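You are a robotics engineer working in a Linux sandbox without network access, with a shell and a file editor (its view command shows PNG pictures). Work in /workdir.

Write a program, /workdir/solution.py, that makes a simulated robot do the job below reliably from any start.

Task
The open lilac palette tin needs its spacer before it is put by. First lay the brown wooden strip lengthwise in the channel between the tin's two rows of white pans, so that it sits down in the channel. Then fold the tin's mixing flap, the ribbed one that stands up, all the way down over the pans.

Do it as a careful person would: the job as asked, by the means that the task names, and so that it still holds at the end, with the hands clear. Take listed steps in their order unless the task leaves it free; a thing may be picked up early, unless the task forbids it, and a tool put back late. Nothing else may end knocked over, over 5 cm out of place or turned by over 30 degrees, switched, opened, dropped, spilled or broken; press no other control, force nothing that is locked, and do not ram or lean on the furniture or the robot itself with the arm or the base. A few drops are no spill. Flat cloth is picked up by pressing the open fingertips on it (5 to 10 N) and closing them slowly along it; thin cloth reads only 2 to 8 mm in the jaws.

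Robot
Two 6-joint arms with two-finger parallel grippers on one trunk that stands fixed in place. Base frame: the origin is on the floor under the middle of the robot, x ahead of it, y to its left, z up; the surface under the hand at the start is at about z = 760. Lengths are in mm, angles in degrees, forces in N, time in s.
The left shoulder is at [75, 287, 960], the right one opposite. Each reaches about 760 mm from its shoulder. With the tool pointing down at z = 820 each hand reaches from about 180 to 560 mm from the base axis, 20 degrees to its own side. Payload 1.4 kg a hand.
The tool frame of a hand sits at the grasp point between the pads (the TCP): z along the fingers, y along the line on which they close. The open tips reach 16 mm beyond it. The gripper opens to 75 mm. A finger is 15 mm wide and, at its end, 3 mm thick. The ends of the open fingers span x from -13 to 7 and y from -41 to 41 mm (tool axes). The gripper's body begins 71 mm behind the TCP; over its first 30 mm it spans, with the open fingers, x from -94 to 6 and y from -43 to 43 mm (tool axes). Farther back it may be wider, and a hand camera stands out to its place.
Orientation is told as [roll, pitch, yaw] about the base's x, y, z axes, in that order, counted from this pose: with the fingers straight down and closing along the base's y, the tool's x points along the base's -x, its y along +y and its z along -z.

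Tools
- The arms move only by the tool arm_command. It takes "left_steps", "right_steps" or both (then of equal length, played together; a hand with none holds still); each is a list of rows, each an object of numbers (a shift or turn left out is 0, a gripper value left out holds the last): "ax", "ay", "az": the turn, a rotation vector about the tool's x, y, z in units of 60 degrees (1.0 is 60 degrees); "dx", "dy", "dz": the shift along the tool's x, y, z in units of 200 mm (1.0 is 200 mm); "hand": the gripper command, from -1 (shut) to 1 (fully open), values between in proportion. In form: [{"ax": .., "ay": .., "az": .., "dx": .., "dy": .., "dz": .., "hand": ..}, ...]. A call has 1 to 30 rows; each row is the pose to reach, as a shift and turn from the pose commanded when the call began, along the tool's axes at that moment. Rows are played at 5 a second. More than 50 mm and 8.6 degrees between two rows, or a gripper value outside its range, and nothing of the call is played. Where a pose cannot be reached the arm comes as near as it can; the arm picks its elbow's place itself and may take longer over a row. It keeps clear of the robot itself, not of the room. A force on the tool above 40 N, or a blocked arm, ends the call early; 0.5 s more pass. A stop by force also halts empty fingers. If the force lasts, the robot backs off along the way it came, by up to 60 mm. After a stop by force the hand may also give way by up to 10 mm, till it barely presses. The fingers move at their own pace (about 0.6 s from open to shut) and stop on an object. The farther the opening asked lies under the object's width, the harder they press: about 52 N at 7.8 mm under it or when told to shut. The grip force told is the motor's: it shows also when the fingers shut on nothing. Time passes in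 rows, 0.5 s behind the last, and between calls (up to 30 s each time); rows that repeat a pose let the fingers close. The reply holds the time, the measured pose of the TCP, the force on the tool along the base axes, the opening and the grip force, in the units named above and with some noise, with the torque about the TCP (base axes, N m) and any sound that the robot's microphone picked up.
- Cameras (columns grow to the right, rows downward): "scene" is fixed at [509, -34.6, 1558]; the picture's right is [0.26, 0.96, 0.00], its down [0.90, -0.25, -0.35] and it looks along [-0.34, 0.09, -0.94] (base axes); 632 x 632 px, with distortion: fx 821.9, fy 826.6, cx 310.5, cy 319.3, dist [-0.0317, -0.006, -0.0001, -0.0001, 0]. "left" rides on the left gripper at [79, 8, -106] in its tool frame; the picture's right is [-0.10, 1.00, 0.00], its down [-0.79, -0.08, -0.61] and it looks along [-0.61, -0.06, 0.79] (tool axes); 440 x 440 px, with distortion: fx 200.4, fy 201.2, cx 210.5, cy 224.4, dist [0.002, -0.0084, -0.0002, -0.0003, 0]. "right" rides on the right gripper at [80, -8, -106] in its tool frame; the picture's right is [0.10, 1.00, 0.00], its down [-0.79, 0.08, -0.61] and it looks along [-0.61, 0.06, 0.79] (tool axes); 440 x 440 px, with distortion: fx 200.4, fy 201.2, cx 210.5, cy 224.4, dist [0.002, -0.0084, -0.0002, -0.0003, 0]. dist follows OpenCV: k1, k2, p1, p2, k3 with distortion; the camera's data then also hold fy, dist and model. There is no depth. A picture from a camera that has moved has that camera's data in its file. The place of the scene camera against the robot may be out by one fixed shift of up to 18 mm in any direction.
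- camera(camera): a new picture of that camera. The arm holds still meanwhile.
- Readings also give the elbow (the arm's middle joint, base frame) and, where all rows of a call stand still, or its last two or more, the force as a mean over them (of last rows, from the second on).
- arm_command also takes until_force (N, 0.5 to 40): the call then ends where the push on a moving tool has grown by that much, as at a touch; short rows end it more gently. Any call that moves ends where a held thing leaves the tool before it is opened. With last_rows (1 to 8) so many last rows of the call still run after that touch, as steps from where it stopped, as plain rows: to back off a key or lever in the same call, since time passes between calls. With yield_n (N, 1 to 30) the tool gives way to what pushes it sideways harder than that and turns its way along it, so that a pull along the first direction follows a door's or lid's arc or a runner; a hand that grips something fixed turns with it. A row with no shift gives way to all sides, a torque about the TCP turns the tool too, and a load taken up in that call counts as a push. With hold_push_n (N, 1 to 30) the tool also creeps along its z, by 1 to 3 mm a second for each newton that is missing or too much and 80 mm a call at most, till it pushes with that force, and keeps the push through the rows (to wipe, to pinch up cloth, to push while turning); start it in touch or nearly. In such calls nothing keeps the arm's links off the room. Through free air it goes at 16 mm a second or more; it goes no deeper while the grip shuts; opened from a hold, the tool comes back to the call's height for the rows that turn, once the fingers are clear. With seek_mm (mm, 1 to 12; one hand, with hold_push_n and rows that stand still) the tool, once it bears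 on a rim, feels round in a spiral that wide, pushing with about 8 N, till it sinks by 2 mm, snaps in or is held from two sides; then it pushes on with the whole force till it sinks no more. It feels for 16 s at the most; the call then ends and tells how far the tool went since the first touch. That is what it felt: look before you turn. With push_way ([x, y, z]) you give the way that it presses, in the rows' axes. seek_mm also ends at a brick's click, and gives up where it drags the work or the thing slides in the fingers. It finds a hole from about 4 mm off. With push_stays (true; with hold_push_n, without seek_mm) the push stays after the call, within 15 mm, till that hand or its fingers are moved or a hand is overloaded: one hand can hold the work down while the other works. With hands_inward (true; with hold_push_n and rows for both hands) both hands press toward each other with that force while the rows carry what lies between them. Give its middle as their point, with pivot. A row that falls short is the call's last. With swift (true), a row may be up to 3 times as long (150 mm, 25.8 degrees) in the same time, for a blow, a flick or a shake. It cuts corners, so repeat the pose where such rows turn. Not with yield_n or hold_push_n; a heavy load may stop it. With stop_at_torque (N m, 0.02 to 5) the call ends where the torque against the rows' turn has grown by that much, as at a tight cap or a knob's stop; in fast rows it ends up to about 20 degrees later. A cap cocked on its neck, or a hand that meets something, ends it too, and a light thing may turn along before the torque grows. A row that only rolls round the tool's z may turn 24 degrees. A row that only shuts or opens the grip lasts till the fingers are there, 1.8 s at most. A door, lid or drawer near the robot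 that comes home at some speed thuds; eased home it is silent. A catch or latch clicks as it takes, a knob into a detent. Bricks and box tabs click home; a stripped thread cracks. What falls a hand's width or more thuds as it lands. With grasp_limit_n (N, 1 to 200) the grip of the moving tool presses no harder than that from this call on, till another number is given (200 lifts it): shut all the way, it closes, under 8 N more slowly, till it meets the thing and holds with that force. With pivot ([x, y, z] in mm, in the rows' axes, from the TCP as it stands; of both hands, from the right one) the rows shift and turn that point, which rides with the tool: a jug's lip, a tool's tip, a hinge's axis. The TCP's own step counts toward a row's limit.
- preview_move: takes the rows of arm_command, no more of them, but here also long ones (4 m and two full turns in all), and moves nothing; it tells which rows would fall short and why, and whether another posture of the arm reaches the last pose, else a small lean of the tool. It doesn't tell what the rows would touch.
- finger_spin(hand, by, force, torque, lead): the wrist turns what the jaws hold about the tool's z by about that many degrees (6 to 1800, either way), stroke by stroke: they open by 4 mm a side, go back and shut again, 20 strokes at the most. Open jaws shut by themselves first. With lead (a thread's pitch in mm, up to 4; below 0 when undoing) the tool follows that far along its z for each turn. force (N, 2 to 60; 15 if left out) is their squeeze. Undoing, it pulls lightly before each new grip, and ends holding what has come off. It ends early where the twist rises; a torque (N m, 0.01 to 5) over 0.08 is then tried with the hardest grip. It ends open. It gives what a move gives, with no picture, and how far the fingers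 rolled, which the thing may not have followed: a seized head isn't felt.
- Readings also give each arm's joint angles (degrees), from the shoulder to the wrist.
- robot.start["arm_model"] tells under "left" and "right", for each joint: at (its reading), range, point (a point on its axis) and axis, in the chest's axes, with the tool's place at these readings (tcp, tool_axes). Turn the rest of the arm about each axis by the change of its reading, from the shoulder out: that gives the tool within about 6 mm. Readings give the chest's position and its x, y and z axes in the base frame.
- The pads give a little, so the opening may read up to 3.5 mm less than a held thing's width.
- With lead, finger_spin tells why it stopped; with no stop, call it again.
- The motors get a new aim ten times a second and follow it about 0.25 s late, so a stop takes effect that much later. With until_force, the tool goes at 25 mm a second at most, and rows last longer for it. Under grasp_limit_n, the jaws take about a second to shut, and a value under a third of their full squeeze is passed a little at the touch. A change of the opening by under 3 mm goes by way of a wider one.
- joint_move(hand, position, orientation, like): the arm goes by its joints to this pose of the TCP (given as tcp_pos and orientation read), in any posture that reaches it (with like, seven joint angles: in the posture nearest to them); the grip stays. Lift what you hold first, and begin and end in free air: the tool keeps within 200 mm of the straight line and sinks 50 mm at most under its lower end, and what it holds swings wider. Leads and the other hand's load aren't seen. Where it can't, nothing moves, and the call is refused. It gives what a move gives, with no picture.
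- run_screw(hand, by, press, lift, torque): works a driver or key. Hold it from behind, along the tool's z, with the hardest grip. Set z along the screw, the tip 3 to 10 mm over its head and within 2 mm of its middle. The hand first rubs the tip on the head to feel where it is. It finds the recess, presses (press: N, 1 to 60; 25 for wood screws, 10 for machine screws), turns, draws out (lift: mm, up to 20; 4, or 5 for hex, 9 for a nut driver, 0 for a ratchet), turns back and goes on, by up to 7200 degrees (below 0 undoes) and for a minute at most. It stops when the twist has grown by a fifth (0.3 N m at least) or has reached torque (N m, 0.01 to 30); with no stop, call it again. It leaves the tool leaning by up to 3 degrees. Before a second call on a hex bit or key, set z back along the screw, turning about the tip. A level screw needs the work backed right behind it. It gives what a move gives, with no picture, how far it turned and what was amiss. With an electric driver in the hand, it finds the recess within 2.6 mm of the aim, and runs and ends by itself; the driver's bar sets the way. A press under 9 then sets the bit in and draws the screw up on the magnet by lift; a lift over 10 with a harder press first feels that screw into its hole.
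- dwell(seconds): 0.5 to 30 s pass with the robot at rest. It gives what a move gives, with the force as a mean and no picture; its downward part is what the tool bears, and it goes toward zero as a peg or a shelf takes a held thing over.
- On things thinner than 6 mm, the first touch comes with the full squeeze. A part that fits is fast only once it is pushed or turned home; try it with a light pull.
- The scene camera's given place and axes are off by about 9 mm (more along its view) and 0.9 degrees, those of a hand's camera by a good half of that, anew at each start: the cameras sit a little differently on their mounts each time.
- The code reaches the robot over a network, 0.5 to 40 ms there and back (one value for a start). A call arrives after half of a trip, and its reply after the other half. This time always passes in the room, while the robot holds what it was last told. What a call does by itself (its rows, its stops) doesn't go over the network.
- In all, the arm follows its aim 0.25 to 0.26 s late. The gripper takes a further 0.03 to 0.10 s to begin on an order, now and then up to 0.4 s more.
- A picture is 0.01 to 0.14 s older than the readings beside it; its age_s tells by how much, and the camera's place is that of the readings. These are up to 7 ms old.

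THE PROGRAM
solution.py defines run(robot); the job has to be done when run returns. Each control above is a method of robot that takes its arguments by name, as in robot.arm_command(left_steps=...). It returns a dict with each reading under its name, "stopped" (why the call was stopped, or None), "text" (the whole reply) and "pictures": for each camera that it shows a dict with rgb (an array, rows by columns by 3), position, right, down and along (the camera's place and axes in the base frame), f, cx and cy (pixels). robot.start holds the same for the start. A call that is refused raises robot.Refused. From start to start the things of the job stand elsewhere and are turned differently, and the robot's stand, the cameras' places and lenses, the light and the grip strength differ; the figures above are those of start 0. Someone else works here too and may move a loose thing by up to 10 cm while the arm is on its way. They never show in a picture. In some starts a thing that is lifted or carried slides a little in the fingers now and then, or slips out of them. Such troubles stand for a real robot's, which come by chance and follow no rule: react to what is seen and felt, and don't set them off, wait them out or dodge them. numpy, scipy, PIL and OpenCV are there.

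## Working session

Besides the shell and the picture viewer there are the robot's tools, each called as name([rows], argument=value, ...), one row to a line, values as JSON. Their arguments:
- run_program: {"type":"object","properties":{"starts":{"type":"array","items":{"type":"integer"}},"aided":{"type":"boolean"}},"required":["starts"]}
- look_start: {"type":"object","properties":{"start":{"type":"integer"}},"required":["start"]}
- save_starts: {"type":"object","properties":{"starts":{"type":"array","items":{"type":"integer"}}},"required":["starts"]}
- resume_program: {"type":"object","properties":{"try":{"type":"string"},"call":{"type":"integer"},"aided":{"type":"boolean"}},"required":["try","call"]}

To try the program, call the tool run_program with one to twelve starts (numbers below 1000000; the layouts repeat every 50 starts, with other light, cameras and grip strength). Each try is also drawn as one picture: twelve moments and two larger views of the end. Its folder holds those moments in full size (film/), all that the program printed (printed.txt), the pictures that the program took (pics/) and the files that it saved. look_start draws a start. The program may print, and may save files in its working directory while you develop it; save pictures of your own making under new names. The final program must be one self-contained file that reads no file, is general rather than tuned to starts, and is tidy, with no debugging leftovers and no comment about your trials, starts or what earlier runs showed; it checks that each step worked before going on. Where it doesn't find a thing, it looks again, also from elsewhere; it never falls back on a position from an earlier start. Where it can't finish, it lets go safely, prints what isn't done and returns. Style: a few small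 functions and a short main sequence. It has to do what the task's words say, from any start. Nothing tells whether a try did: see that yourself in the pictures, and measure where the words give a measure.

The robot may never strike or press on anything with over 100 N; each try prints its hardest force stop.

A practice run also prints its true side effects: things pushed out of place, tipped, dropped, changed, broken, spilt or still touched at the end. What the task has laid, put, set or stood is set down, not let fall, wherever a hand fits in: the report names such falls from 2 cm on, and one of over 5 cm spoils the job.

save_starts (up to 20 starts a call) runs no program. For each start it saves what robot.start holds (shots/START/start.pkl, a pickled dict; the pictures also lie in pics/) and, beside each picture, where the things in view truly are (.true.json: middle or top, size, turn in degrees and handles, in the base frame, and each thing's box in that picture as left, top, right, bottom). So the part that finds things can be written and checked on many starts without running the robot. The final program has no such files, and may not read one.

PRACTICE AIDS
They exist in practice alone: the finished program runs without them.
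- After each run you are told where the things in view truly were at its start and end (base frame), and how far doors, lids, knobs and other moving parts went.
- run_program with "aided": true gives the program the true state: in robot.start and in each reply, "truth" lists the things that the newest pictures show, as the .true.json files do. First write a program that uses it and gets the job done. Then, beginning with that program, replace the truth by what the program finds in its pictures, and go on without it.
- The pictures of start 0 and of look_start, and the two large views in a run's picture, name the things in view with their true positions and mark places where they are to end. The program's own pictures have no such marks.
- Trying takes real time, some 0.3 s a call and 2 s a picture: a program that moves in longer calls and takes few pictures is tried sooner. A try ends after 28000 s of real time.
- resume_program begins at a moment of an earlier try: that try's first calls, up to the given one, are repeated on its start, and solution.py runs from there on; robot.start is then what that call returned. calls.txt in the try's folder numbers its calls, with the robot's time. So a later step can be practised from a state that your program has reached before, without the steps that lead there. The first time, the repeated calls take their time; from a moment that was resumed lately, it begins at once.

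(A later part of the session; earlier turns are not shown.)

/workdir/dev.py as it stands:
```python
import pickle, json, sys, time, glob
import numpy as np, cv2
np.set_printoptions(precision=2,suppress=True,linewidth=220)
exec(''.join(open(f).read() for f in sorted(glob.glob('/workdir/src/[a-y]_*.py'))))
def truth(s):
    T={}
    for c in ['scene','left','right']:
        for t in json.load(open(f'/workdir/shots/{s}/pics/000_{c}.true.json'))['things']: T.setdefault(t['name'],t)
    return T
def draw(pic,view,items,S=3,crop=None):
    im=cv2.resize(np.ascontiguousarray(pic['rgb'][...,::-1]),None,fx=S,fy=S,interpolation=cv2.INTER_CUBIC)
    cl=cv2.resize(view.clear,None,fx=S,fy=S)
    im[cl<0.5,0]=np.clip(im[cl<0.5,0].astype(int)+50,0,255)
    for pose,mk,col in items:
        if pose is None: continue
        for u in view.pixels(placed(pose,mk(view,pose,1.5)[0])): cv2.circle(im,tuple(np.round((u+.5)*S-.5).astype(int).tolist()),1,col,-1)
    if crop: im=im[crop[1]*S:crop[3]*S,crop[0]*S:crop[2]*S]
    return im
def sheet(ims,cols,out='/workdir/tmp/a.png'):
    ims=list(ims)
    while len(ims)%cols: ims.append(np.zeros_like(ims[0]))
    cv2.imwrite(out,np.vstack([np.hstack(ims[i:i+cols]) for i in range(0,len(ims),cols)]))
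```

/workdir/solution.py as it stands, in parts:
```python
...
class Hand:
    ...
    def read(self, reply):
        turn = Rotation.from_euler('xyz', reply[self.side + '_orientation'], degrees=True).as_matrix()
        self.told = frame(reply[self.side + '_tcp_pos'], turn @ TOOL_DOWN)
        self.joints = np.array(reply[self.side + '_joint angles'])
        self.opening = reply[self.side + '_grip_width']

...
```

```bash
cd /workdir && ls && wc -l src/* && cat src/a_head.py src/b_vision.py
```

```text
__pycache__
base.py
dev.py
exp1.py
exp2.py
jl.py
kin.py
mont.py
pics
refit.py
runs
shots
show.py
solution.py
src
start0
summ.py
t1.py
t2.py
t3.py
t4.py
t5.py
t6.py
t7.py
t8.py
tmp
tr.py
v0.py
  105 src/a_head.py
  195 src/b_vision.py
  156 src/c_hand.py
  198 src/d_job.py
   58 src/z_debug.py
  712 total
"""Lay the wooden strip in the palette tin's channel, then fold the mixing flap down.

Lengths are in mm, angles in degrees, and a pose is a 4 x 4 matrix in the base frame.
Tin frame:   origin over the channel's middle, level with the pans' rims; x across the
             channel towards the open lid, y along the channel, z up.
Strip frame: origin in its middle; x along it, y across its broad face, z through it.
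Hand frame:  origin between the fingertips' lowest corners; x level towards the hand's
             camera, y along the closing line, z up. The tool leans in it about y.
"""
import itertools

import cv2
import numpy as np
from scipy.ndimage import gaussian_filter1d, map_coordinates
from scipy.optimize import least_squares
from scipy.sparse.csgraph import dijkstra
from scipy.spatial.transform import Rotation

TABLE_Z = 760.0
TIN_HEIGHT = 15.0
STRIP = np.array([108.0, 15.0, 10.0])
PAN_PITCH = 16.67
HINGE = np.array([-34.0, 0.0, 1.0])
FLAP_LENGTH = 66.0
FLAP_OPEN = 100.0

TOOL_DOWN = np.diag([-1.0, 1.0, -1.0])
FINGERTIP = np.array([5.3, 0.0, 15.8])
LEAN = 20.0
GRIP_OFFSET = 8.0
GRIP_DEPTH = 4.8
CARRY_Z = TABLE_Z + 33
TRAVEL_Z = TABLE_Z + 112
SHAKE = np.array([0.6, 1.0, 0.0, -1.4, 1.2, 1.2, 1.4])


# ---------------------------------------------------------------- geometry

def frame(at=(0, 0, 0), turn=(0, 0, 0)):
    """A pose from a position and either a rotation vector or a rotation matrix."""
    pose = np.eye(4)
    turn = np.array(turn, float)
    pose[:3, :3] = turn if turn.ndim == 2 else Rotation.from_rotvec(turn, degrees=True).as_matrix()
    pose[:3, 3] = at
    return pose


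def turn_of(pose):
    return Rotation.from_matrix(pose[:3, :3]).as_rotvec(degrees=True)


def yaw_of(pose):
    return np.degrees(np.arctan2(pose[1, 0], pose[0, 0]))


def upright(pose):
    """The pose with its place and heading, but level."""
    return frame(pose[:3, 3], (0, 0, yaw_of(pose)))


def unrolled(pose):
    """The pose with its place and x axis, but with its y axis level."""
    return upright(pose) @ frame(turn=(0, -np.degrees(np.arcsin(pose[2, 0])), 0))


def shifted(pose, by):
    return frame(by) @ pose


def at_height(pose, z):
    return shifted(pose, (0, 0, z - pose[2, 3]))


def between(a, b):
    return np.linalg.inv(a) @ b


def placed(pose, points):
    return np.asarray(points, float) @ pose[:3, :3].T + pose[:3, 3]


def corners(xs, ys, zs):
    return np.array(list(itertools.product(xs, ys, zs)), float)



def gap(a, b):
    """How far two poses lie apart, in mm and in degrees."""
    return np.linalg.norm(a[:3, 3] - b[:3, 3]), np.linalg.norm(turn_of(between(a, b)))


def blend(a, b, share):
    return shifted(a, (b[:3, 3] - a[:3, 3]) * share) @ frame(turn=turn_of(between(a, b)) * share)


def straight(poses, step, turn_step):
    """Evenly spaced poses on the straight lines from the first pose through the others."""
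    path = []
    for a, b in zip(poses, poses[1:]):
        count = int(np.max(np.divide(gap(a, b), (step, turn_step)))) + 1
        path += [blend(a, b, (i + 1) / count) for i in range(count)]
    return path


STRIP_CORNERS = corners(*np.c_[-STRIP / 2, STRIP / 2])

# ---------------------------------------------------------------- pictures

def camera_pose(picture):
    axes = np.stack([picture['right'], picture['down'], picture['along']], axis=1)
    return frame(picture['position'], Rotation.from_matrix(axes).as_matrix())


def sample(image, pixels):
    return map_coordinates(image, [pixels[..., 1], pixels[..., 0]], order=1, cval=0.0)


class View:
    """A picture with its camera's pose and the colour maps that the finders work on."""

    def __init__(self, picture, pose=None):
        self.pose = camera_pose(picture) if pose is None else pose
        self.matrix = np.array([[picture['f'], 0, picture['cx']],
                                [0, picture.get('fy', picture['f']), picture['cy']], [0, 0, 1.0]])
        self.dist = np.array(picture.get('dist', np.zeros(5)), float)
        rgb = cv2.GaussianBlur(picture['rgb'].astype(np.float32), (0, 0), 0.6) + 8
        cast = np.median(rgb / rgb[..., 1:2], axis=(0, 1))
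        red, green, blue = np.moveaxis(rgb / cast, 2, 0)
        self.dark = -(red + green + blue) / 3
        self.light = np.log(-self.dark)
        self.lilac = np.clip(np.log(blue / green) / 0.13, 0, 1)
        self.brown = np.clip(red - blue, 0, None)
        self.tint = np.clip(np.log(red / blue) / 0.5, 0, 1)
        self.wood = (self.tint > 0.8) & (np.abs(np.log(red / green) - 0.2) < 0.11)
        self.clear = np.ones(rgb.shape[:2], np.float32)

    def pixels(self, points):
        local = placed(np.linalg.inv(self.pose), points)
        x, y = np.moveaxis(local[..., :2] / np.maximum(local[..., 2:], 1.0), -1, 0)
        k1, k2, p1, p2, k3 = self.dist
        r = np.minimum(x * x + y * y, 3.0)
        bend = 1 + r * (k1 + r * (k2 + r * k3))
        bent = np.stack([x * bend + 2 * p1 * x * y + p2 * (r + 2 * x * x),
                         y * bend + 2 * p2 * x * y + p1 * (r + 2 * y * y)], axis=-1)
        return bent * np.diag(self.matrix)[:2] + self.matrix[:2, 2]

    def rays(self, pixels):
        flat = cv2.undistortPoints(np.reshape(pixels, (-1, 1, 2)).astype(float), self.matrix, self.dist)
        return np.c_[flat[:, 0], np.ones(len(flat))] @ self.pose[:3, :3].T

    def on_level(self, pixels, z):
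        """Where the rays through these pixels meet the level plane at height z."""
        rays, eye = self.rays(pixels), self.pose[:3, 3]
        return eye + rays * ((z - eye[2]) / np.minimum(rays[:, 2:], -1e-3))

    def hide(self, points, margin=2):
        """Leave the convex body with these corners out of all measurements."""
        hull = cv2.convexHull(np.clip(self.pixels(points), -2000, 2000).round().astype(np.int32))
        cv2.fillConvexPoly(self.clear, hull, 0.0)
        cv2.polylines(self.clear, [hull], True, 0.0, 2 * margin + 1)


def find_marks(view, pose, marks, reach):
    """Search across each mark (a bright line, or the outer edge of a colour) for its true place."""
    points, along, outward, kinds = marks
    at = view.pixels(placed(pose, points))
    normal = (view.pixels(placed(pose, points + along)) - at) @ [[0, 1], [-1, 0]]
    side = np.sum(normal * (view.pixels(placed(pose, points + outward)) - at), axis=1, keepdims=True)
    normal *= np.where(side < 0, -1, 1) / (np.linalg.norm(normal, axis=1, keepdims=True) + 1e-9)
    steps = np.arange(-reach - 4, reach + 4.1, 0.25)
    lines = at[:, None] + steps[:, None] * normal[:, None]
    response = np.zeros(lines.shape[:2])
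    for kind, image, order, usual in (('line', view.light, 2, 0.003), ('lilac', view.lilac, 1, 0.03),
                                      ('tint', view.tint, 1, 0.03), ('brown', view.brown, 1, 0.8),
                                      ('dark', view.dark, 1, 1.0)):
        chosen = kinds == kind
        if chosen.any():
            response[chosen] = -gaussian_filter1d(sample(image, lines[chosen]), 3.2, order=order) / usual
    response *= sample(view.clear, lines) > 0.99
    peaks = (response >= np.roll(response, 1, 1)) & (response >= np.roll(response, -1, 1))
    merit = np.where(peaks & (np.abs(steps) <= reach), response, 0) * np.exp(-0.5 * (steps / reach) ** 2)
    best = merit.argmax(axis=1)
    strength = np.clip(response[np.arange(len(at)), best], 0, 1) * (merit.max(axis=1) > 0)
    seen = sample(view.clear, at) > 0.99
    return at + steps[best, None] * normal, normal, strength * seen, seen


def fit_pose(views, guess, marks_of, spread, reaches):
    """Fit a model's marks to pictures; spread says how far (mm, degrees) the guess may be out.

    Returns the pose and the share of the marks in sight that were found where it puts them.
    """
    change, share = np.zeros(6), 0.0
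    pose_of = lambda x: guess @ frame(x[:3], x[3:])
    for reach in reaches:
        found = []
        for view in views:
            marks = marks_of(view, pose_of(change), reach)
            found.append((view, marks[0], *find_marks(view, pose_of(change), marks, reach)))
        misses = lambda x: np.concatenate([np.sum((view.pixels(placed(pose_of(x), points)) - at) * normal, axis=1)
                                           for view, points, at, normal, _, _ in found])
        strength, seen = (np.concatenate([entry[i] for entry in found]) for i in (4, 5))
        scale = 0.25 * reach

        def residuals(x):
            miss = misses(x)
            return np.r_[strength * miss / np.sqrt(1 + np.abs(miss / scale) ** 1.5), x / spread]
        change = least_squares(residuals, change, max_nfev=15).x
        share = np.sum((np.abs(misses(change)) < 1.0) & (strength > 0.4)) / max(seen.sum(), 0.35 * len(seen))
    return pose_of(change), share


def as_marks(rows):
    return tuple(np.array(column) for column in zip(*rows))


# ---------------------------------------------------------------- the tin

def tin_marks(view, pose, reach):
    """The lid's outline and the rows' edges for a wide search; the white rims for a narrow one."""
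    x, y = np.eye(3)[:2]
    eye = placed(np.linalg.inv(pose), view.pose[:3, 3])
    outline = [((108.0, v, 0), y, x) for v in range(-48, 49, 8)]
    outline += [((u, 63.5 * s, 0), x, s * y) for u in range(48, 97, 6) for s in (-1, 1)]
    rows = [(at, along, out, 'lilac') for at, along, out in outline if reach > 4 or (eye - at) @ out < 0]
    rows += [(at - out, along, out, 'line') for at, along, out in outline if reach <= 4 and (eye - at) @ out > 0]
    for s in (-1, 1):
        if reach > 4:
            rows += [((28.0 * s, v, 0), y, -s * x, 'lilac') for v in range(-50, 51, 10)]
            rows += [((9.0 * s, v, 0), y, s * x, 'lilac') for v in range(-50, 51, 10)]
            continue
        rows += [((u * s, PAN_PITCH * k + v, 0), y, x, 'line')
                 for k in range(-3, 4) for v in (-4, 0, 4) for u in (9.5, 27.5)]
        rows += [((u * s, np.clip(PAN_PITCH * (k - 3.5), -57.4, 57.4), 0), x, y, 'line')
                 for k in range(8) for u in (14, 18.5, 23)]
        rows += [((u, 61.3 * s, 0), x, y, 'line') for u in range(-20, 21, 8) if eye[1] * s > 0]
    return as_marks(rows)


def spot_tin(view, yaws):
    """Search the table for the tin's pattern of lilac lid, channel and rims between white rows."""
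    cell, middle = 2.5, np.array([430.0, 0.0, TABLE_Z + TIN_HEIGHT])
    u, v = np.meshgrid(np.arange(-32.5, 120.1, cell), np.arange(-75, 75.1, cell))
    pans = (np.abs(np.abs(u) - 18.5) < 10) & (np.abs(v) < 59)
    pattern = cv2.GaussianBlur(((u < 108) & (np.abs(v) < 63) & ~pans).astype(np.float32), (0, 0), 1)
    span = np.arange(-400, 400, cell)
    grid = np.stack([*np.meshgrid(span, span), np.zeros((len(span),) * 2)], axis=-1)
    lilac = cv2.GaussianBlur(view.lilac * view.clear, (0, 0), 1)
    best = (-1.0, None)
    for yaw in yaws:
        table = frame(middle, (0, 0, yaw))
        plan = cv2.remap(lilac, view.pixels(placed(table, grid)).astype(np.float32), None, cv2.INTER_LINEAR)
        match = cv2.matchTemplate(plan, pattern - pattern.mean(), cv2.TM_CCORR)
        _, score, _, (column, row) = cv2.minMaxLoc(match)
        if score > best[0]:
            best = (score, table @ frame((span[column] - u[0, 0], span[row] - v[0, 0], 0)))
    return best[1]


def fit_tin(view, guess, rough):
    if rough:
        return fit_pose([view], guess, tin_marks, np.array([20, 20, 12, 4, 4, 10.0]), (10, 6, 4, 3, 2, 1.5))
    return fit_pose([view], guess, tin_marks, np.array([6, 6, 6, 1.5, 1.5, 3.0]), (6, 4, 3, 2, 1.5))


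# ---------------------------------------------------------------- the strip

def strip_marks(view, pose, reach):
    """Points on those edges of the strip that make its outline in this view."""
    half, axes, rows = STRIP / 2, np.eye(3), []
    eye = placed(np.linalg.inv(pose), view.pose[:3, 3])
    for k, count in enumerate((26, 7, 4)):
        i, j = (k + 1) % 3, (k + 2) % 3
        for a, b in itertools.product((-1, 1), repeat=2):
            if (a * eye[i] > half[i]) != (b * eye[j] > half[j]):
                out = a * axes[i] + b * axes[j]
                rows += [(out * half + t * axes[k], axes[k], out * half * 0.1, 'tint' if reach > 2 else 'brown')
                         for t in np.linspace(2.5 - half[k], half[k] - 2.5, count)]
    return as_marks(rows)


def spot_strip(view):
    """Level poses of the wood-coloured patches that have about the strip's size, likeliest first."""
    mask = cv2.morphologyEx(view.wood.astype(np.uint8), cv2.MORPH_OPEN, np.ones((2, 2), np.uint8))
    patches = []
    for contour in cv2.findContours(mask, cv2.RETR_EXTERNAL, cv2.CHAIN_APPROX_NONE)[0]:
        if cv2.contourArea(contour) < 120:
            continue
        points = view.on_level(contour, TABLE_Z + 0.7 * STRIP[2])[:, :2]
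        (x, y), (length, width), yaw = cv2.minAreaRect(points.astype(np.float32))
        if width > length:
            length, width, yaw = width, length, yaw + 90
        if 75 < length < 165 and 8 < width < 45 and 180 < x < 680 and abs(y) < 480:
            patches.append((abs(length - 112), frame((x, y, TABLE_Z + STRIP[2] / 2), (0, 0, yaw))))
    return [pose for _, pose in sorted(patches, key=lambda patch: patch[0])]


def fit_strip(views, guess, spread=(15, 15, 10, 2, 2, 10)):
    return fit_pose(views, guess, strip_marks, np.array(spread, float), (14, 8, 5, 3, 2, 1.5))
```

```bash
cd /workdir && cat src/c_hand.py src/d_job.py
```

```text
# ---------------------------------------------------------------- the hands

def tool_pose(tips, heading, lean=LEAN):
    """The tool's pose with the fingertips at a point, leaning towards its camera at this heading."""
    return frame(tips, (0, 0, heading)) @ frame(turn=(0, lean, 0)) @ frame(turn=(180, 0, 0)) @ frame(-FINGERTIP)


def hand_parts(opening):
    """Corners of the two fingers and of the gripper's body, in the tool frame."""
    fingers = [np.r_[corners((-5, 7), (opening / 2, opening / 2 + 3), (16,)),
                     corners((-80, 7), (opening / 2, opening / 2 + 26), (-54, -66))] * (1, s, 1) for s in (-1, 1)]
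    return fingers + [corners((-94, 7), (-50, 50), (-64, -130))]


def finger_marks(opening):
    """Points on the fingers' outline as their camera sees it, in the tool frame."""
    outside = np.array([(8, 1.4, 11), (7.85, 5.95, -14), (8, 19.6, -47)]) + (0, opening / 2, 0)
    inside = np.array([(0, -1, 15), (-13.8, -1.2, 0), (-35, 0.2, -24)]) + (0, opening / 2, 0)
    rows = [((5.3, opening / 2 + 1, 16), (0, 1, 0), (0, 0, 1))] * 3
    for line, out in ((outside, 1), (inside, -1)):
        rows += [(a + (b - a) * t, (b - a) / 30, (0, out, 0))
                 for a, b in zip(line, line[1:]) for t in np.arange(0.1, 1, 0.2)]
    return as_marks([(*np.multiply(row, (1, s, 1)), 'dark') for row in rows for s in (-1, 1)])


def find_mount(picture, told, opening):
    """The camera's true pose on the tool, from where it sees the fingers."""
    view, marks = View(picture, told), finger_marks(opening)
    shifts = corners(*[np.arange(-16, 16.1, 2)] * 3)[:, None]
    outside, inside = (sample(view.light, view.pixels(marks[0] + s * marks[2] + shifts)) for s in (1.5, -1.5))
    guess = frame(shifts[np.clip(outside - inside, -0.3, 0.3).mean(axis=1).argmax(), 0])
    tool, share = fit_pose([view], guess, lambda *_: marks, np.array([5, 5, 5, 0.4, 0.4, 0.4]), (5, 3, 2, 1.5))
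    return between(tool, told), share


class Hand:
    """One arm, steered in poses that are corrected by what its camera has shown."""

    def __init__(self, robot, side):
        self.robot, self.side = robot, side
        self.model = {key: np.array(value) for key, value in robot.start['arm_model'][side].items()}
        self.chest = frame(robot.start['chest position'], np.transpose(robot.start['chest axes']))
        self.sag = np.zeros(3)
        self.read(robot.start)
        self.aim = self.told
        picture = robot.start['pictures'][side]
        self.told_mount = between(self.told, camera_pose(picture))
        self.mount, self.mount_share = find_mount(picture, self.told_mount, self.opening)

    def read(self, reply):
        turn = Rotation.from_euler('xyz', reply[self.side + '_orientation'], degrees=True).as_matrix()
        self.told = frame(reply[self.side + '_tcp_pos'], turn @ TOOL_DOWN)
        self.joints = np.array(reply[self.side + '_joint angles'])
        self.opening = reply[self.side + '_grip_width']

    def bearing(self, pose):
        """The axes of the arm's upright plane when the tool is at this pose."""
        x, y, _ = pose[:3, 3] - placed(self.chest, self.model['point'][0])
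        return Rotation.from_euler('z', np.arctan2(y, x)).as_matrix()

    def sagged(self, pose, way=1):
        """A pose of the motors as the tool truly takes it, or with way -1 the reverse."""
        return frame(pose[:3, 3], way * self.bearing(pose) @ self.sag) @ frame(turn=pose[:3, :3])

    @property
    def pose(self):
        return self.sagged(self.told)

    @property
    def tips(self):
        return placed(self.pose, FINGERTIP)

    def level_by(self, seen):
        """Learn the arm's sag from a level thing's seeming tilt; returns the thing's corrected pose."""
        in_tool = between(self.pose, seen)
        self.sag = self.sag + self.bearing(self.pose).T @ np.degrees(np.cross(seen[:3, 2], (0, 0, 1)))
        return self.pose @ in_tool

    def tool_at(self, joints):
        """The tool's pose at these joint angles, and how it shifts and turns with each of them."""
        pose, axes, points = self.chest, [], []
        for angle, axis, point in zip(joints - self.model['at'], self.model['axis'], self.model['point']):
            axes.append(pose[:3, :3] @ axis)
            points.append(placed(pose, point))
            pose = pose @ frame(point, angle * axis) @ frame(-point)
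        pose = pose @ frame(self.model['tcp'], self.model['tool_axes'].T)
        return pose, np.c_[np.radians(np.cross(axes, pose[:3, 3] - points)), axes].T

    def joints_for(self, pose):
        """The joint angles for a pose, or None if it is near the end of the arm's reach."""
        goal, (low, high) = self.sagged(pose, -1), self.model['range'].T
        joints = np.array([0, 30, 0, 80, 60, 90, 0.0])
        for _ in range(25):
            now, slopes = self.tool_at(joints)
            miss = np.r_[goal[:3, 3] - now[:3, 3], turn_of(goal @ np.linalg.inv(now))]
            if np.abs(miss).max() < 0.5:
                roomy = np.all((np.minimum(joints - low, high - joints) > 4) | (low == high))
                return joints if roomy and joints[3] > 35 else None
            change = np.linalg.lstsq(slopes, miss, rcond=1e-3)[0]
            joints = joints + change * min(1, 25 / np.abs(change).max())
            joints[6] = (joints[6] + 180) % 360 - 180
        return None

    def play(self, poses, opening=None):
        """Run through poses at five a second; False if the arm was stopped or fell short."""
        for first in range(0, len(poses), 30):
            aims = [self.sagged(pose, -1) for pose in poses[first:first + 30]]
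            steps = [np.r_[step[:3, 3] / 200, turn_of(step) / 60] for step in (between(self.aim, a) for a in aims)]
            rows = [dict(zip(('dx', 'dy', 'dz', 'ax', 'ay', 'az'), step.tolist())) for step in steps]
            if opening is not None:
                rows = [dict(row, hand=opening / 37.5 - 1) for row in rows]
            reply = self.robot.arm_command(**{self.side + '_steps': rows})
            self.read(reply)
            done = not reply['stopped'] and 'out of reach' not in reply['text']
            self.aim = aims[-1] if done and np.all(np.less(gap(aims[-1], self.told), (25, 5))) else self.told
            if not done:
                return False
        return True

    def move(self, *poses, opening=None, step=30.0):
        """Go through the poses on straight lines, step mm a row at the most."""
        return self.play(straight([self.sagged(self.aim), *poses], step, 6.0), opening)

    def shaken(self, poses, sizes):
        """The poses with a shake of all joints added, which keeps their friction from sticking."""
        here = self.tool_at(self.joints)[0]
        return [pose @ between(here, self.tool_at(self.joints + (-1) ** i * size * SHAKE)[0])
                for i, (pose, size) in enumerate(zip(poses, sizes))]

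    def settle(self, pose):
        """Come exactly to the pose, with a fading shake."""
        sizes = np.r_[np.linspace(1.5, 0.2, 22), 0]
        done = self.play(straight([self.sagged(self.aim), pose], 12.0, 4.0) + self.shaken([pose] * len(sizes), sizes))
        self.aim = blend(self.aim, self.told, 0.5)
        return done

    def grip(self, opening):
        self.play([self.sagged(self.aim)] * 2, opening)

    def touch_down(self, most):
        """Sink in small steps until the fingertips rest on something; False if they never do."""
        for _ in range(int(most / 4)):
            height = self.told[2, 3]
            done = self.move(shifted(self.sagged(self.aim), (0, 0, -4)))
            if not done or (height - self.told[2, 3] < 0.8 and self.told[2, 3] - self.aim[2, 3] > 11):
                return True
        return False

    def look(self):
        picture = self.robot.camera(camera=self.side)['pictures'][self.side]
        self.told = camera_pose(picture) @ np.linalg.inv(self.told_mount)
        view = View(picture, self.pose @ self.mount)
        for part in hand_parts(self.opening):
            view.hide(placed(self.pose, part))
        return view

# ---------------------------------------------------------------- getting about

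class Stuck(Exception):
    """The job cannot be taken further."""


def rise(hand, z=TRAVEL_Z):
    """Lift the fingertips straight up to this height."""
    if hand.tips[2] < z - 8:
        hand.move(shifted(hand.pose, (0, 0, z - hand.tips[2])), step=20)


def park(hand):
    """Lift the hand over everything on the table and bring it to its own side."""
    side = 1 if hand.side == 'left' else -1
    rest = tool_pose((300, 370 * side, TABLE_Z + 175), 180 - 30 * side, 10)
    if gap(hand.pose, rest)[0] > 25:
        rise(hand)
        hand.move(rest)


def flap_pose(angle):
    """The flap in the tin frame: x from its hinge to its edge, z out of its ribbed side."""
    return frame(HINGE, (0, -angle, 0))


def clears_flap(poses, tin, opening, margin):
    """Whether hand, camera and a strip in the fingers stay that far from the flap along this path."""
    strip = placed(np.linalg.inv(tool_pose((GRIP_OFFSET, 0, 0), 0)), STRIP_CORNERS)
    parts = hand_parts(opening) + [corners((7, 105), (-32, 32), (-85, -135)), strip]
    cloud = np.concatenate([np.linspace(a, b, 7) for part in parts for a, b in itertools.combinations(part, 2)])
    middle = tin @ flap_pose(FLAP_OPEN) @ frame((FLAP_LENGTH / 2, 0, 0))
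    outside = [np.abs(placed(between(middle, pose), cloud)) - (FLAP_LENGTH / 2, 62, 2)
               for pose in [poses[0]] + straight(poses, 10, 4)]
    return np.linalg.norm(np.maximum(outside, 0), axis=-1).min() > margin


def route(hand, start, goal, tin):
    """The shortest low path that carries the strip round the flap from one tool pose to another."""
    spots = [placed(tin, (x, y, CARRY_Z - tin[2, 3])) for x, y in ((-135, 175), (-125, 20), (-115, -150), (0, -150))]
    poses = [start, goal] + [shifted(end, spot - placed(end, FINGERTIP)) for spot in spots for end in (start, goal)]
    joints = [hand.joints_for(pose) for pose in poses]
    costs = np.full((len(poses),) * 2, np.inf)
    for i, j in itertools.combinations(range(len(poses)), 2):
        if joints[i] is not None and joints[j] is not None and abs(joints[i][6] - joints[j][6]) < 160:
            margin = 2 if i == 0 and not clears_flap([start], tin, 15, 20) else 20
            if clears_flap([poses[i], poses[j]], tin, 15, margin):
                costs[i, j] = sum(gap(poses[i], poses[j])) + 10
    lengths, before = dijkstra(costs, directed=False, indices=0, return_predecessors=True)
    if np.isinf(lengths[1]):
        return None
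    chain = [1]
    while before[chain[0]] > 0:
        chain.insert(0, before[chain[0]])
    return [poses[i] for i in chain]


# ---------------------------------------------------------------- finding things

def lookouts(robot, hands):
    """Views of the table: the scene camera's first, then the hands' from several places."""
    for hand in hands:
        park(hand)
    yield View(robot.camera(camera='scene')['pictures']['scene'])
    for x, y, heading in ((400, 60, -130), (400, 200, -160), (330, -20, -100), (430, 330, 180)):
        for hand, side in zip(hands, (1, -1)):
            hand.move(tool_pose((x, y * side, TABLE_Z + 160), -heading * side))
            view = hand.look()
            park(hand)
            yield view


def survey_tin(hand, tin):
    """Look at the tin from above; its pose as this hand sees it, or None if it is not near there."""
    hand.move(tin @ tool_pose((-25, -50, 97), -90), opening=75)
    view = hand.look()
    tin, share = fit_tin(view, spot_tin(view, yaw_of(tin) + np.arange(-12, 13, 4)), rough=True)
    return upright(hand.level_by(tin)) if share > 0.6 else None


def find_tin(robot, hands):
    for view in lookouts(robot, hands):
        tin, share = fit_tin(view, spot_tin(view, range(-40, 41, 8)), rough=True)
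        if share > 0.4:
            tin = survey_tin(hands[1], at_height(upright(tin), TABLE_Z + TIN_HEIGHT))
            if tin is not None:
                return tin
            park(hands[1])
    raise Stuck('the tin was not found')


def strip_in(view):
    """The strip's pose in this view, or None."""
    for guess in spot_strip(view)[:3]:
        fits = [fit_strip([view], guess @ frame(turn=(roll, 0, 0))) for roll in (0, 90)]
        strip, share = fits[fits[1][1] > fits[0][1] + 0.15]
        if share > 0.55:
            return strip
    return None


def find_strip(robot, hands):
    for view in lookouts(robot, hands):
        strip = strip_in(view)
        if strip is not None:
            return at_height(upright(strip), TABLE_Z + STRIP[2] / 2)
    raise Stuck('the strip was not found')


# ---------------------------------------------------------------- handling the strip

def grip_pose(strip, z):
    """The tool's pose astride the strip, its camera over the strip's +x end, the fingertips at height z."""
    pose = unrolled(strip) @ tool_pose((GRIP_OFFSET, 0, 0), 0)
    return shifted(pose, (0, 0, z - placed(pose, FINGERTIP)[2]))


def over_channel(tin, y=0.0):
    return grip_pose(tin @ frame((0, y, 0), (0, 0, -90)), CARRY_Z)


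def staging_pose(hand, tin):
    """Where a hand puts the strip down for the right hand: in front of the flap, along the channel."""
    return grip_pose(tin @ frame((-125, 20, 0), (0, 0, 90 if hand.side == 'left' else -90)), CARRY_Z)


def choose_grip(hands, strip, tin):
    """A hand that can take the strip and carry it on, and the strip's pose turned to suit it."""
    left, right = hands
    ends = [strip, strip @ frame(turn=(0, 0, 180))]
    for margin, hand in ((18, right), (18, left), (3, right), (3, left)):
        goal = over_channel(tin, -142) if hand is right else staging_pose(hand, tin)
        for end in sorted(ends, key=lambda end: gap(grip_pose(end, CARRY_Z), goal)[1]):
            column = [grip_pose(end, z) for z in (TRAVEL_Z, strip[2, 3])]
            if (all(hand.joints_for(pose) is not None for pose in column) and clears_flap(column, tin, 30, margin)
                    and route(hand, grip_pose(end, CARRY_Z), goal, tin)):
                return hand, end
    raise Stuck('no hand can get at the strip')


def holding(hand):
    return 7 < hand.opening < 19


def pick(hand, strip, tin):
    """Grip the strip by its upper half and lift it; its pose in the tool frame, or None."""
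    hand.move(grip_pose(strip, TRAVEL_Z), opening=34)
    hand.move(grip_pose(strip, TABLE_Z + 60))
    seen = strip_in(hand.look())
    if seen is None:
        return None
    seen = seen if seen[:3, 0] @ strip[:3, 0] > 0 else seen @ frame(turn=(0, 0, 180))
    if np.any(np.greater(gap(upright(seen), strip), (45, 15))):
        return None
    strip = seen
    for above in (22, 6):
        hand.settle(grip_pose(strip, strip[2, 3] + above))
        strip, share = fit_strip([hand.look()], strip)
        if share < 0.55:
            return None
    height = placed(strip, STRIP_CORNERS)[:, 2].max() - GRIP_DEPTH
    hand.move(grip_pose(strip, strip[2, 3] - 4))
    hand.touch_down(24)
    print('PICK vision bottom', strip[2, 3] - 5, 'touch', hand.tips[2])
    height = hand.tips[2] + STRIP[2] - GRIP_DEPTH
    for _ in range(6):
        hand.settle(grip_pose(strip, height))
        if abs(hand.tips[2] - height) < 0.9:
            break
    hand.grip(0)
    held = between(hand.pose, strip)
    print('PICK depth', 10 - (hand.tips[2] - height + 10 - GRIP_DEPTH))
    hand.move(shifted(hand.pose, (0, 0, CARRY_Z + 5 - hand.tips[2])), step=10)
    strip, share = fit_strip([hand.look()], hand.pose @ held, (5, 10, 3, 2, 3, 5))
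    print('PICK held', placed(tool_pose((0, 0, 0), 0) @ np.linalg.inv(hand.pose), strip[:3, 3]))
    return between(hand.pose, strip) if holding(hand) and share > 0.55 else None


def put_down(hand, tin):
    """Carry the strip to the staging place and lay it there on its broad side."""
    goal = staging_pose(hand, tin)
    path = route(hand, hand.pose, goal, tin)
    if path and hand.move(*path) and holding(hand):
        hand.move(shifted(goal, (0, 0, TABLE_Z + 3 - CARRY_Z)), step=8)
        hand.touch_down(16)


def sight(hand, tin, held):
    """The tin's pose and the held strip's pose in the tool frame from one picture, or None."""
    view = hand.look()
    strip, strip_share = fit_strip([view], hand.pose @ held, (5, 2, 0.3, 0.5, 2, 1))
    view.hide(placed(strip, STRIP_CORNERS))
    tin, tin_share = fit_tin(view, tin, rough=False)
    print('SIGHT ends', placed(between(tin, strip), [(54, 0, 0), (-54, 0, 0)]).ravel(), 'tips', placed(between(tin, hand.pose), FINGERTIP))
    if min(strip_share, tin_share) < 0.55 or not holding(hand):
        return None
    return tin, between(hand.pose, strip)
```

```bash
cd /workdir && cat exp1.py src/z_debug.py tr.py show.py refit.py
```

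```text
def run(robot):
    hands=left,right=Hand(robot,'left'),Hand(robot,'right')
    tin=find_tin(robot,hands)
    for _ in range(5):
        hand,strip=choose_grip(hands,find_strip(robot,hands),tin); print('CHOSE',hand.side)
        held=pick(hand,strip,tin)
        if held is not None:
            if hand is left: put_down(hand,tin)
            elif hand.move(*route(hand,hand.pose,over_channel(tin,-142),tin),over_channel(tin)) and holding(hand): break
        hand.grip(30)
    A=right
    for trial in range(3):
        print('TRIAL',trial)
        for k in range(4):
            tin,held=sight(A,tin,held)
            goal=tin@frame((0,0,12),(0,0,-90))@np.linalg.inv(held)
            ends=placed(between(tin,A.pose@held),[(54,0,0),(-54,0,0)])
            if k and np.abs(ends[:,0]).max()<1 and abs(ends[:,1].sum())<4: break
            A.settle(goal)
        low=shifted(goal,(0,0,-placed(between(tin,goal),FINGERTIP)[2]-3)+tin[:3,0]*(-1,-2.5,-1)[trial])
        n=24; A.play(A.shaken([blend(goal,low,(i+1)/n) for i in range(n)],[(.8,.8,.5)[trial]]*n)+[low])
        tin,held=sight(A,tin,held)
        n=29; fade=np.linspace(1,0,n)
        A.play(A.shaken([shifted(low,tin[:3,0]*-5*f*np.sin(i*2*np.pi/10)) for i,f in enumerate(fade)],(.8,.8,.5)[trial]*np.sqrt(fade)))
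        tin,held=sight(A,tin,held)
        if trial<2: A.move(shifted(goal,(0,0,6)),step=5)
    A.grip(21); A.move(shifted(A.pose,(0,0,30)),step=10); A.look()
    A.move(tin@tool_pose((0,-90,25),-90)); A.look()
    rise(A); tin=survey_tin(A,tin)
    A.move(tin@tool_pose((-80,-20,95),-90),opening=0); A.move(tin@tool_pose((-70,-20,45),-90))
    def at(a,r=48,n=8):
        return tin@tool_pose(placed(flap_pose(a),(r,-20,n)),-90)
    A.move(*[at(a) for a in (100,85,70,55,40,25,10,0)],step=5); A.look()
    A.touch_down(24); print('FLAP tips',placed(between(tin,A.pose),FINGERTIP)); A.look()
    A.move(shifted(A.pose,(0,0,30))); A.look(); A.move(tin@tool_pose((0,-90,25),-90),opening=75); A.look()
    A.move(tin@tool_pose((-25,-50,97),-90)); A.look()
    park(A); robot.camera(camera='scene')



# ---- development only
import pickle as _pk, time as _tm
np.set_printoptions(precision=1, suppress=True, linewidth=200)
_LOG = []
_OUT = open('trace.txt', 'w')
_print = print
def print(*a):
    _print(*a, file=_OUT, flush=True)
    if str(a[0]).startswith(('Not', 'Done')): _print(*a)
_FITS = []
class _Spy:
    def __init__(s, robot):
        s._r = robot; s.start = robot.start; s.Refused = robot.Refused
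        _LOG.append(('start', {}, robot.start, None))
    def __getattr__(s, name):
        f = getattr(s._r, name)
        def call(**kw):
            r = f(**kw)
            _LOG.append((name, kw, r, None))
            if name != 'camera':
                side = 'left' if 'left_steps' in kw or kw.get('hand') == 'left' else 'right'
                extra = [l for l in r['text'].split('\n') if not l.startswith(('left_', 'right_', 'chest', 'time_s', 'left joints', 'right joints'))]
                print('   [%d]' % (len(_LOG) - 1), side[0], r['time_s'], r[side + '_tcp_pos'], r[side + '_orientation'], 'F', r[side + '_force'], 'w', r[side + '_grip_width'], r['stopped'] or '', extra or '')
            else:
                for p in r['pictures'].values(): p['call'] = len(_LOG) - 1
                print('   [%d] picture' % (len(_LOG) - 1), kw['camera'], [(t.get('centre'), t.get('yaw'), t.get('tilt'), t.get('now')) for t in r.get('truth', []) if t['name'] in ('wooden strip', 'mixing flap')])
            return r
        return call
_init = View.__init__
def _init2(self, picture, pose=None):
    _init(self, picture, pose); self.call = picture.get('call', 0); self.name = [k for k, p in _LOG[self.call][2]['pictures'].items() if p is picture][0]
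View.__init__ = _init2
_look = Hand.look
def _look2(self):
    v = _look(self)
    _LOG[-1] = _LOG[-1][:3] + (dict(pose=self.pose, cam=v.pose, opening=self.opening, sag=self.sag, joints=self.joints),)
    return v
Hand.look = _look2
_fit = fit_pose
def fit_pose(views, guess, marks_of, spread, reaches):
    pose, share = _fit(views, guess, marks_of, spread, reaches)
    name = getattr(marks_of, '__name__', '?')
    e = Rotation.from_matrix(pose[:3, :3]).as_euler('xyz', degrees=True)
    print('      fit', name, pose[:3, 3], e, '%.2f' % share)
    for v in views:
        _FITS.append(dict(call=v.call, camera=v.name, name=name, guess=guess, pose=pose, share=share, cam=v.pose, clear=np.packbits(v.clear > 0.5), spread=spread, reaches=reaches,
                          pixels=v.pixels(placed(pose, marks_of(v, pose, reaches[-1])[0]))))
    return pose, share
_run = run
def run(robot):
    try:
        _run(_Spy(robot))
    finally:
        print('cpu', _tm.process_time())
        _pk.dump((_LOG, _FITS), open('log.pkl', 'wb'))
import sys,glob,re
for d in sorted(glob.glob('runs/'+sys.argv[1]+'*')):
    print('==',d); pic=''
    for l in open(d+'/trace.txt'):
        l=l.rstrip()
        m=re.match(r'\s+\[(\d+)\] picture (\w+) (.*)',l)
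        if m:
            t=re.findall(r'\(\[([^\]]*)\], (\S+), (\S+), (\S+)\)',m[3]); pic='  @%s '%m[1]+' '.join((a+' y'+b+' t'+c if e=='None' else 'flap '+e) for a,b,c,e in t).replace('.0','').replace(',',''); sh=''
        elif l.startswith('      fit'): sh=(sh if pic else '')+' '+l.split()[-1]
        elif l.startswith('   ['):
            if not re.search(r'w [\d.]+\s*$',l): print(l[:260])
        else: print(re.sub(r'(\d\.\d\d)\d+',r'\1',re.sub(' +',' ',l)),pic,sh if pic else '')
"""show.py run scale cols [crop=..] calls... : pictures with the fits drawn"""
import sys,pickle,glob,cv2,numpy as np
ims=[]; sc=float(sys.argv[1]); cols=int(sys.argv[2]); crop=None; plain=False
for a in sys.argv[3:]:
    if a.startswith('crop='): crop=list(map(int,a[5:].split(','))); continue
    if a=='plain': plain=True; continue
    run,calls=a.split(':'); d=sorted(glob.glob(f'/workdir/runs/{run}'))[-1]
    L,F=pickle.load(open(d+'/log.pkl','rb'))
    allc=[i for i,e in enumerate(L) if e[0]=='camera']
    if calls=='all': calls=allc
    elif '-' in calls: lo,hi=map(int,calls.split('-')); calls=[c for c in allc if lo<=c<=hi]
    else: calls=list(map(int,calls.split(',')))
    for c in calls:
        p=list(L[c][2]['pictures'].values())[0]; k=sc*440/p['rgb'].shape[0]
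        im=cv2.resize(np.ascontiguousarray(p['rgb'][...,::-1]),(int(440*sc),)*2,interpolation=cv2.INTER_CUBIC if k>1 else cv2.INTER_AREA); txt=f'{d.split("/")[-1]} {c}'
        for f in F:
            if f['call']==c:
                txt+=' %s %.2f'%(f['name'][:3],f['share'])
                if not plain:
                  for u in f['pixels']:
                    u=np.round((u+.5)*k-.5).astype(int)
                    if np.abs(u).max()<5000: cv2.circle(im,tuple(u.tolist()),1 if sc>1.6 else 0,(0,0,255) if f['name'][:3]=='tin' else (0,255,0),-1)
        if crop: im=im[int(crop[1]*sc):int(crop[3]*sc),int(crop[0]*sc):int(crop[2]*sc)].copy()
        cv2.putText(im,txt,(3,13),0,0.42,(0,0,0),3); cv2.putText(im,txt,(3,13),0,0.42,(0,255,255),1); ims.append(im)
while len(ims)%cols: ims.append(np.zeros_like(ims[0]))
cv2.imwrite('/workdir/tmp/a.png',np.vstack([np.hstack(ims[i:i+cols]) for i in range(0,len(ims),cols)]))
from dev import *
def load(run):
    d=sorted(glob.glob(f'/workdir/runs/{run}'))[-1]; return pickle.load(open(d+'/log.pkl','rb'))
def view_of(L,f):
    p=L[f['call']][2]['pictures'][f['camera']]; v=View(p,f['cam']); n=p['rgb'].shape[0]
    v.clear=np.unpackbits(f['clear'])[:n*n].reshape(n,n).astype(np.float32); return p,v
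def eul(p): return Rotation.from_matrix(p[:3,:3]).as_euler('xyz',degrees=True)
if __name__=='__main__':
    L,F=load(sys.argv[1]); ims=[]
    for f in F:
        if f['name']!='strip_marks': continue
        p,v=view_of(L,f); g,q=fit_pose([v],f['guess'],strip_marks,f['spread'],f['reaches'])
        print(f['call'],f['pose'][:3,3],eul(f['pose']),round(f['share'],2),'->',g[:3,3],eul(g),round(q,2))
```

```bash
cd /workdir && sed -i 's/fits\[fits\[1\]\[1\] > fits\[0\]\[1\] + 0.15\]/fits[int(fits[1][1] > fits[0][1] + 0.15)]/' src/d_job.py && cat src/[a-d]_*.py exp1.py src/z_debug.py > solution.py && python3 -c "import ast;ast.parse(open('solution.py').read())" && cat dev.py && cat shots/0/*scene*.true.json | head -80; ls shots/0 shots/0/pics
```

```text
import pickle, json, sys, time, glob
import numpy as np, cv2
np.set_printoptions(precision=2,suppress=True,linewidth=220)
exec(''.join(open(f).read() for f in sorted(glob.glob('/workdir/src/[a-y]_*.py'))))
def truth(s):
    T={}
    for c in ['scene','left','right']:
        for t in json.load(open(f'/workdir/shots/{s}/pics/000_{c}.true.json'))['things']: T.setdefault(t['name'],t)
    return T
def draw(pic,view,items,S=3,crop=None):
    im=cv2.resize(np.ascontiguousarray(pic['rgb'][...,::-1]),None,fx=S,fy=S,interpolation=cv2.INTER_CUBIC)
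    cl=cv2.resize(view.clear,None,fx=S,fy=S)
    im[cl<0.5,0]=np.clip(im[cl<0.5,0].astype(int)+50,0,255)
    for pose,mk,col in items:
        if pose is None: continue
        for u in view.pixels(placed(pose,mk(view,pose,1.5)[0])): cv2.circle(im,tuple(np.round((u+.5)*S-.5).astype(int).tolist()),1,col,-1)
    if crop: im=im[crop[1]*S:crop[3]*S,crop[0]*S:crop[2]*S]
    return im
def sheet(ims,cols,out='/workdir/tmp/a.png'):
    ims=list(ims)
    while len(ims)%cols: ims.append(np.zeros_like(ims[0]))
    cv2.imwrite(out,np.vstack([np.hstack(ims[i:i+cols]) for i in range(0,len(ims),cols)]))
shots/0:
pics
start.pkl

shots/0/pics:
000_left.json
000_left.png
000_left.true.json
000_right.json
000_right.png
000_right.true.json
000_scene.json
000_scene.png
000_scene.true.jsoncat: 'shots/0/*scene*.true.json': No such file or directory
```

run_program(starts=[0], aided=true)

```text
start 0: the program ran to its end; ended at 172 s after 84 calls; force stops 0; side effects: none; picture: runs/010_start0/film.png
truly, at the start (base frame, mm): wooden strip middle [343.0, 111.0, 766.0], turned -154.0 degrees; pan rack channel top [409.0, -55.0, 765.0], turned -90.0 degrees; mixing flap middle [369.0, -55.0, 809.0], turned to 100.0 degrees (shut 0.0, open 184.0); pan rack spring tab middle [380.0, -105.0, 769.0], turned to -1.3 degrees (shut -5.0, open 12.0); pan rack spring tab middle [380.0, -88.0, 769.0], turned to -1.3 degrees (shut -5.0, open 12.0); half pan middle [390.0, -105.0, 770.0], turned -90.0 degrees; pan rack spring tab middle [380.0, -72.0, 769.0], turned to -1.3 degrees (shut -5.0, open 12.0); half pan middle [390.0, -88.0, 770.0], turned -90.0 degrees; half pan middle [390.0, -72.0, 770.0], turned -90.0 degrees; pan rack spring tab middle [380.0, -55.0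, 769.0], turned to -1.3 degrees (shut -5.0, open 12.0); half pan middle [390.0, -55.0, 770.0], turned -90.0 degrees; pan rack spring tab middle [380.0, -38.0, 769.0], turned to -1.3 degrees (shut -5.0, open 12.0); half pan middle [390.0, -38.0, 770.0], turned -90.0 degrees; half pan middle [427.0, -105.0, 770.0], turned -90.0 degrees; pan rack spring tab middle [380.0, -22.0, 769.0], turned to -1.3 degrees (shut -5.0, open 12.0); half pan middle [427.0, -88.0, 770.0], turned -90.0 degrees
truly, at the end (base frame, mm): wooden strip middle [412.0, -54.0, 772.0], turned -88.0 degrees; pan rack channel top [411.0, -54.0, 765.0], turned -89.0 degrees; mixing flap middle [409.0, -55.0, 781.0], turned to 6.6 degrees (shut 0.0, open 184.0); steel ruler middle [410.0, 490.0, 761.0], turned -89.0 degrees; pencil middle [455.0, 469.0, 763.0], turned -93.0 degrees; paint tube middle [552.0, -389.0, 769.0], turned -91.0 degrees; paint tube middle [552.0, -333.0, 769.0], turned -89.0 degrees; paint tube middle [553.0, -413.0, 769.0], turned -86.0 degrees; paint tube middle [554.0, -306.0, 769.0], turned -90.0 degrees; watercolour paper sheet middle [545.0, 450.0, 760.0]; paint tube middle [550.0, -274.0, 769.0], turned -87.0 degrees; paint tube middle [562.0, -437.0, 769.0], turned -78.0 degrees; tube cap middle [591.0, -410.0, 774.0], turned -86.0 degrees; half pan middle [430.0, -103.0, 770.0], turned -90.0 degrees; pan rack spring tab middle [440.0, -104.0, 769.0], turned to -1.8 degrees (shut -5.0, open 12.0); eraser middle [465.0, 620.0, 766.0], turned -65.0 degrees
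truly, parts that move: mixing flap turns from 0 (shut) to 184 (open) degrees: 100 at the start, 4.9 to 100.3 on the way, 6.6 at the end; pan rack spring tab turns from -5 (shut) to 12 (open) degrees: -1.3 at the start, -1.3 to -1.3 on the way, -1.3 at the end; pan rack spring tab turns from -5 (shut) to 12 (open) degrees: -1.3 at the start, -1.3 to -1.3 on the way, -1.3 at the end; pan rack spring tab turns from -5 (shut) to 12 (open) degrees: -1.3 at the start, -1.3 to -1.3 on the way, -1.3 at the end; pan rack spring tab turns from -5 (shut) to 12 (open) degrees: -1.3 at the start, -1.3 to -1.3 on the way, -1.3 at the end; pan rack spring tab turns from -5 (shut) to 12 (open) degrees: -1.3 at the start, -1.3 to -1.3 on the way, -1.3 at the end; pan rack spring tab turns from -5 (shut) to 12 (open) degrees: -1.3 at the start, -1.3 to -1.3 on the way, -1.3 at the end; pan rack spring tab turns from -5 (shut) to 12 (open) degrees: -1.3 at the start, -1.8 to -1.3 on the way, -1.8 at the end
```

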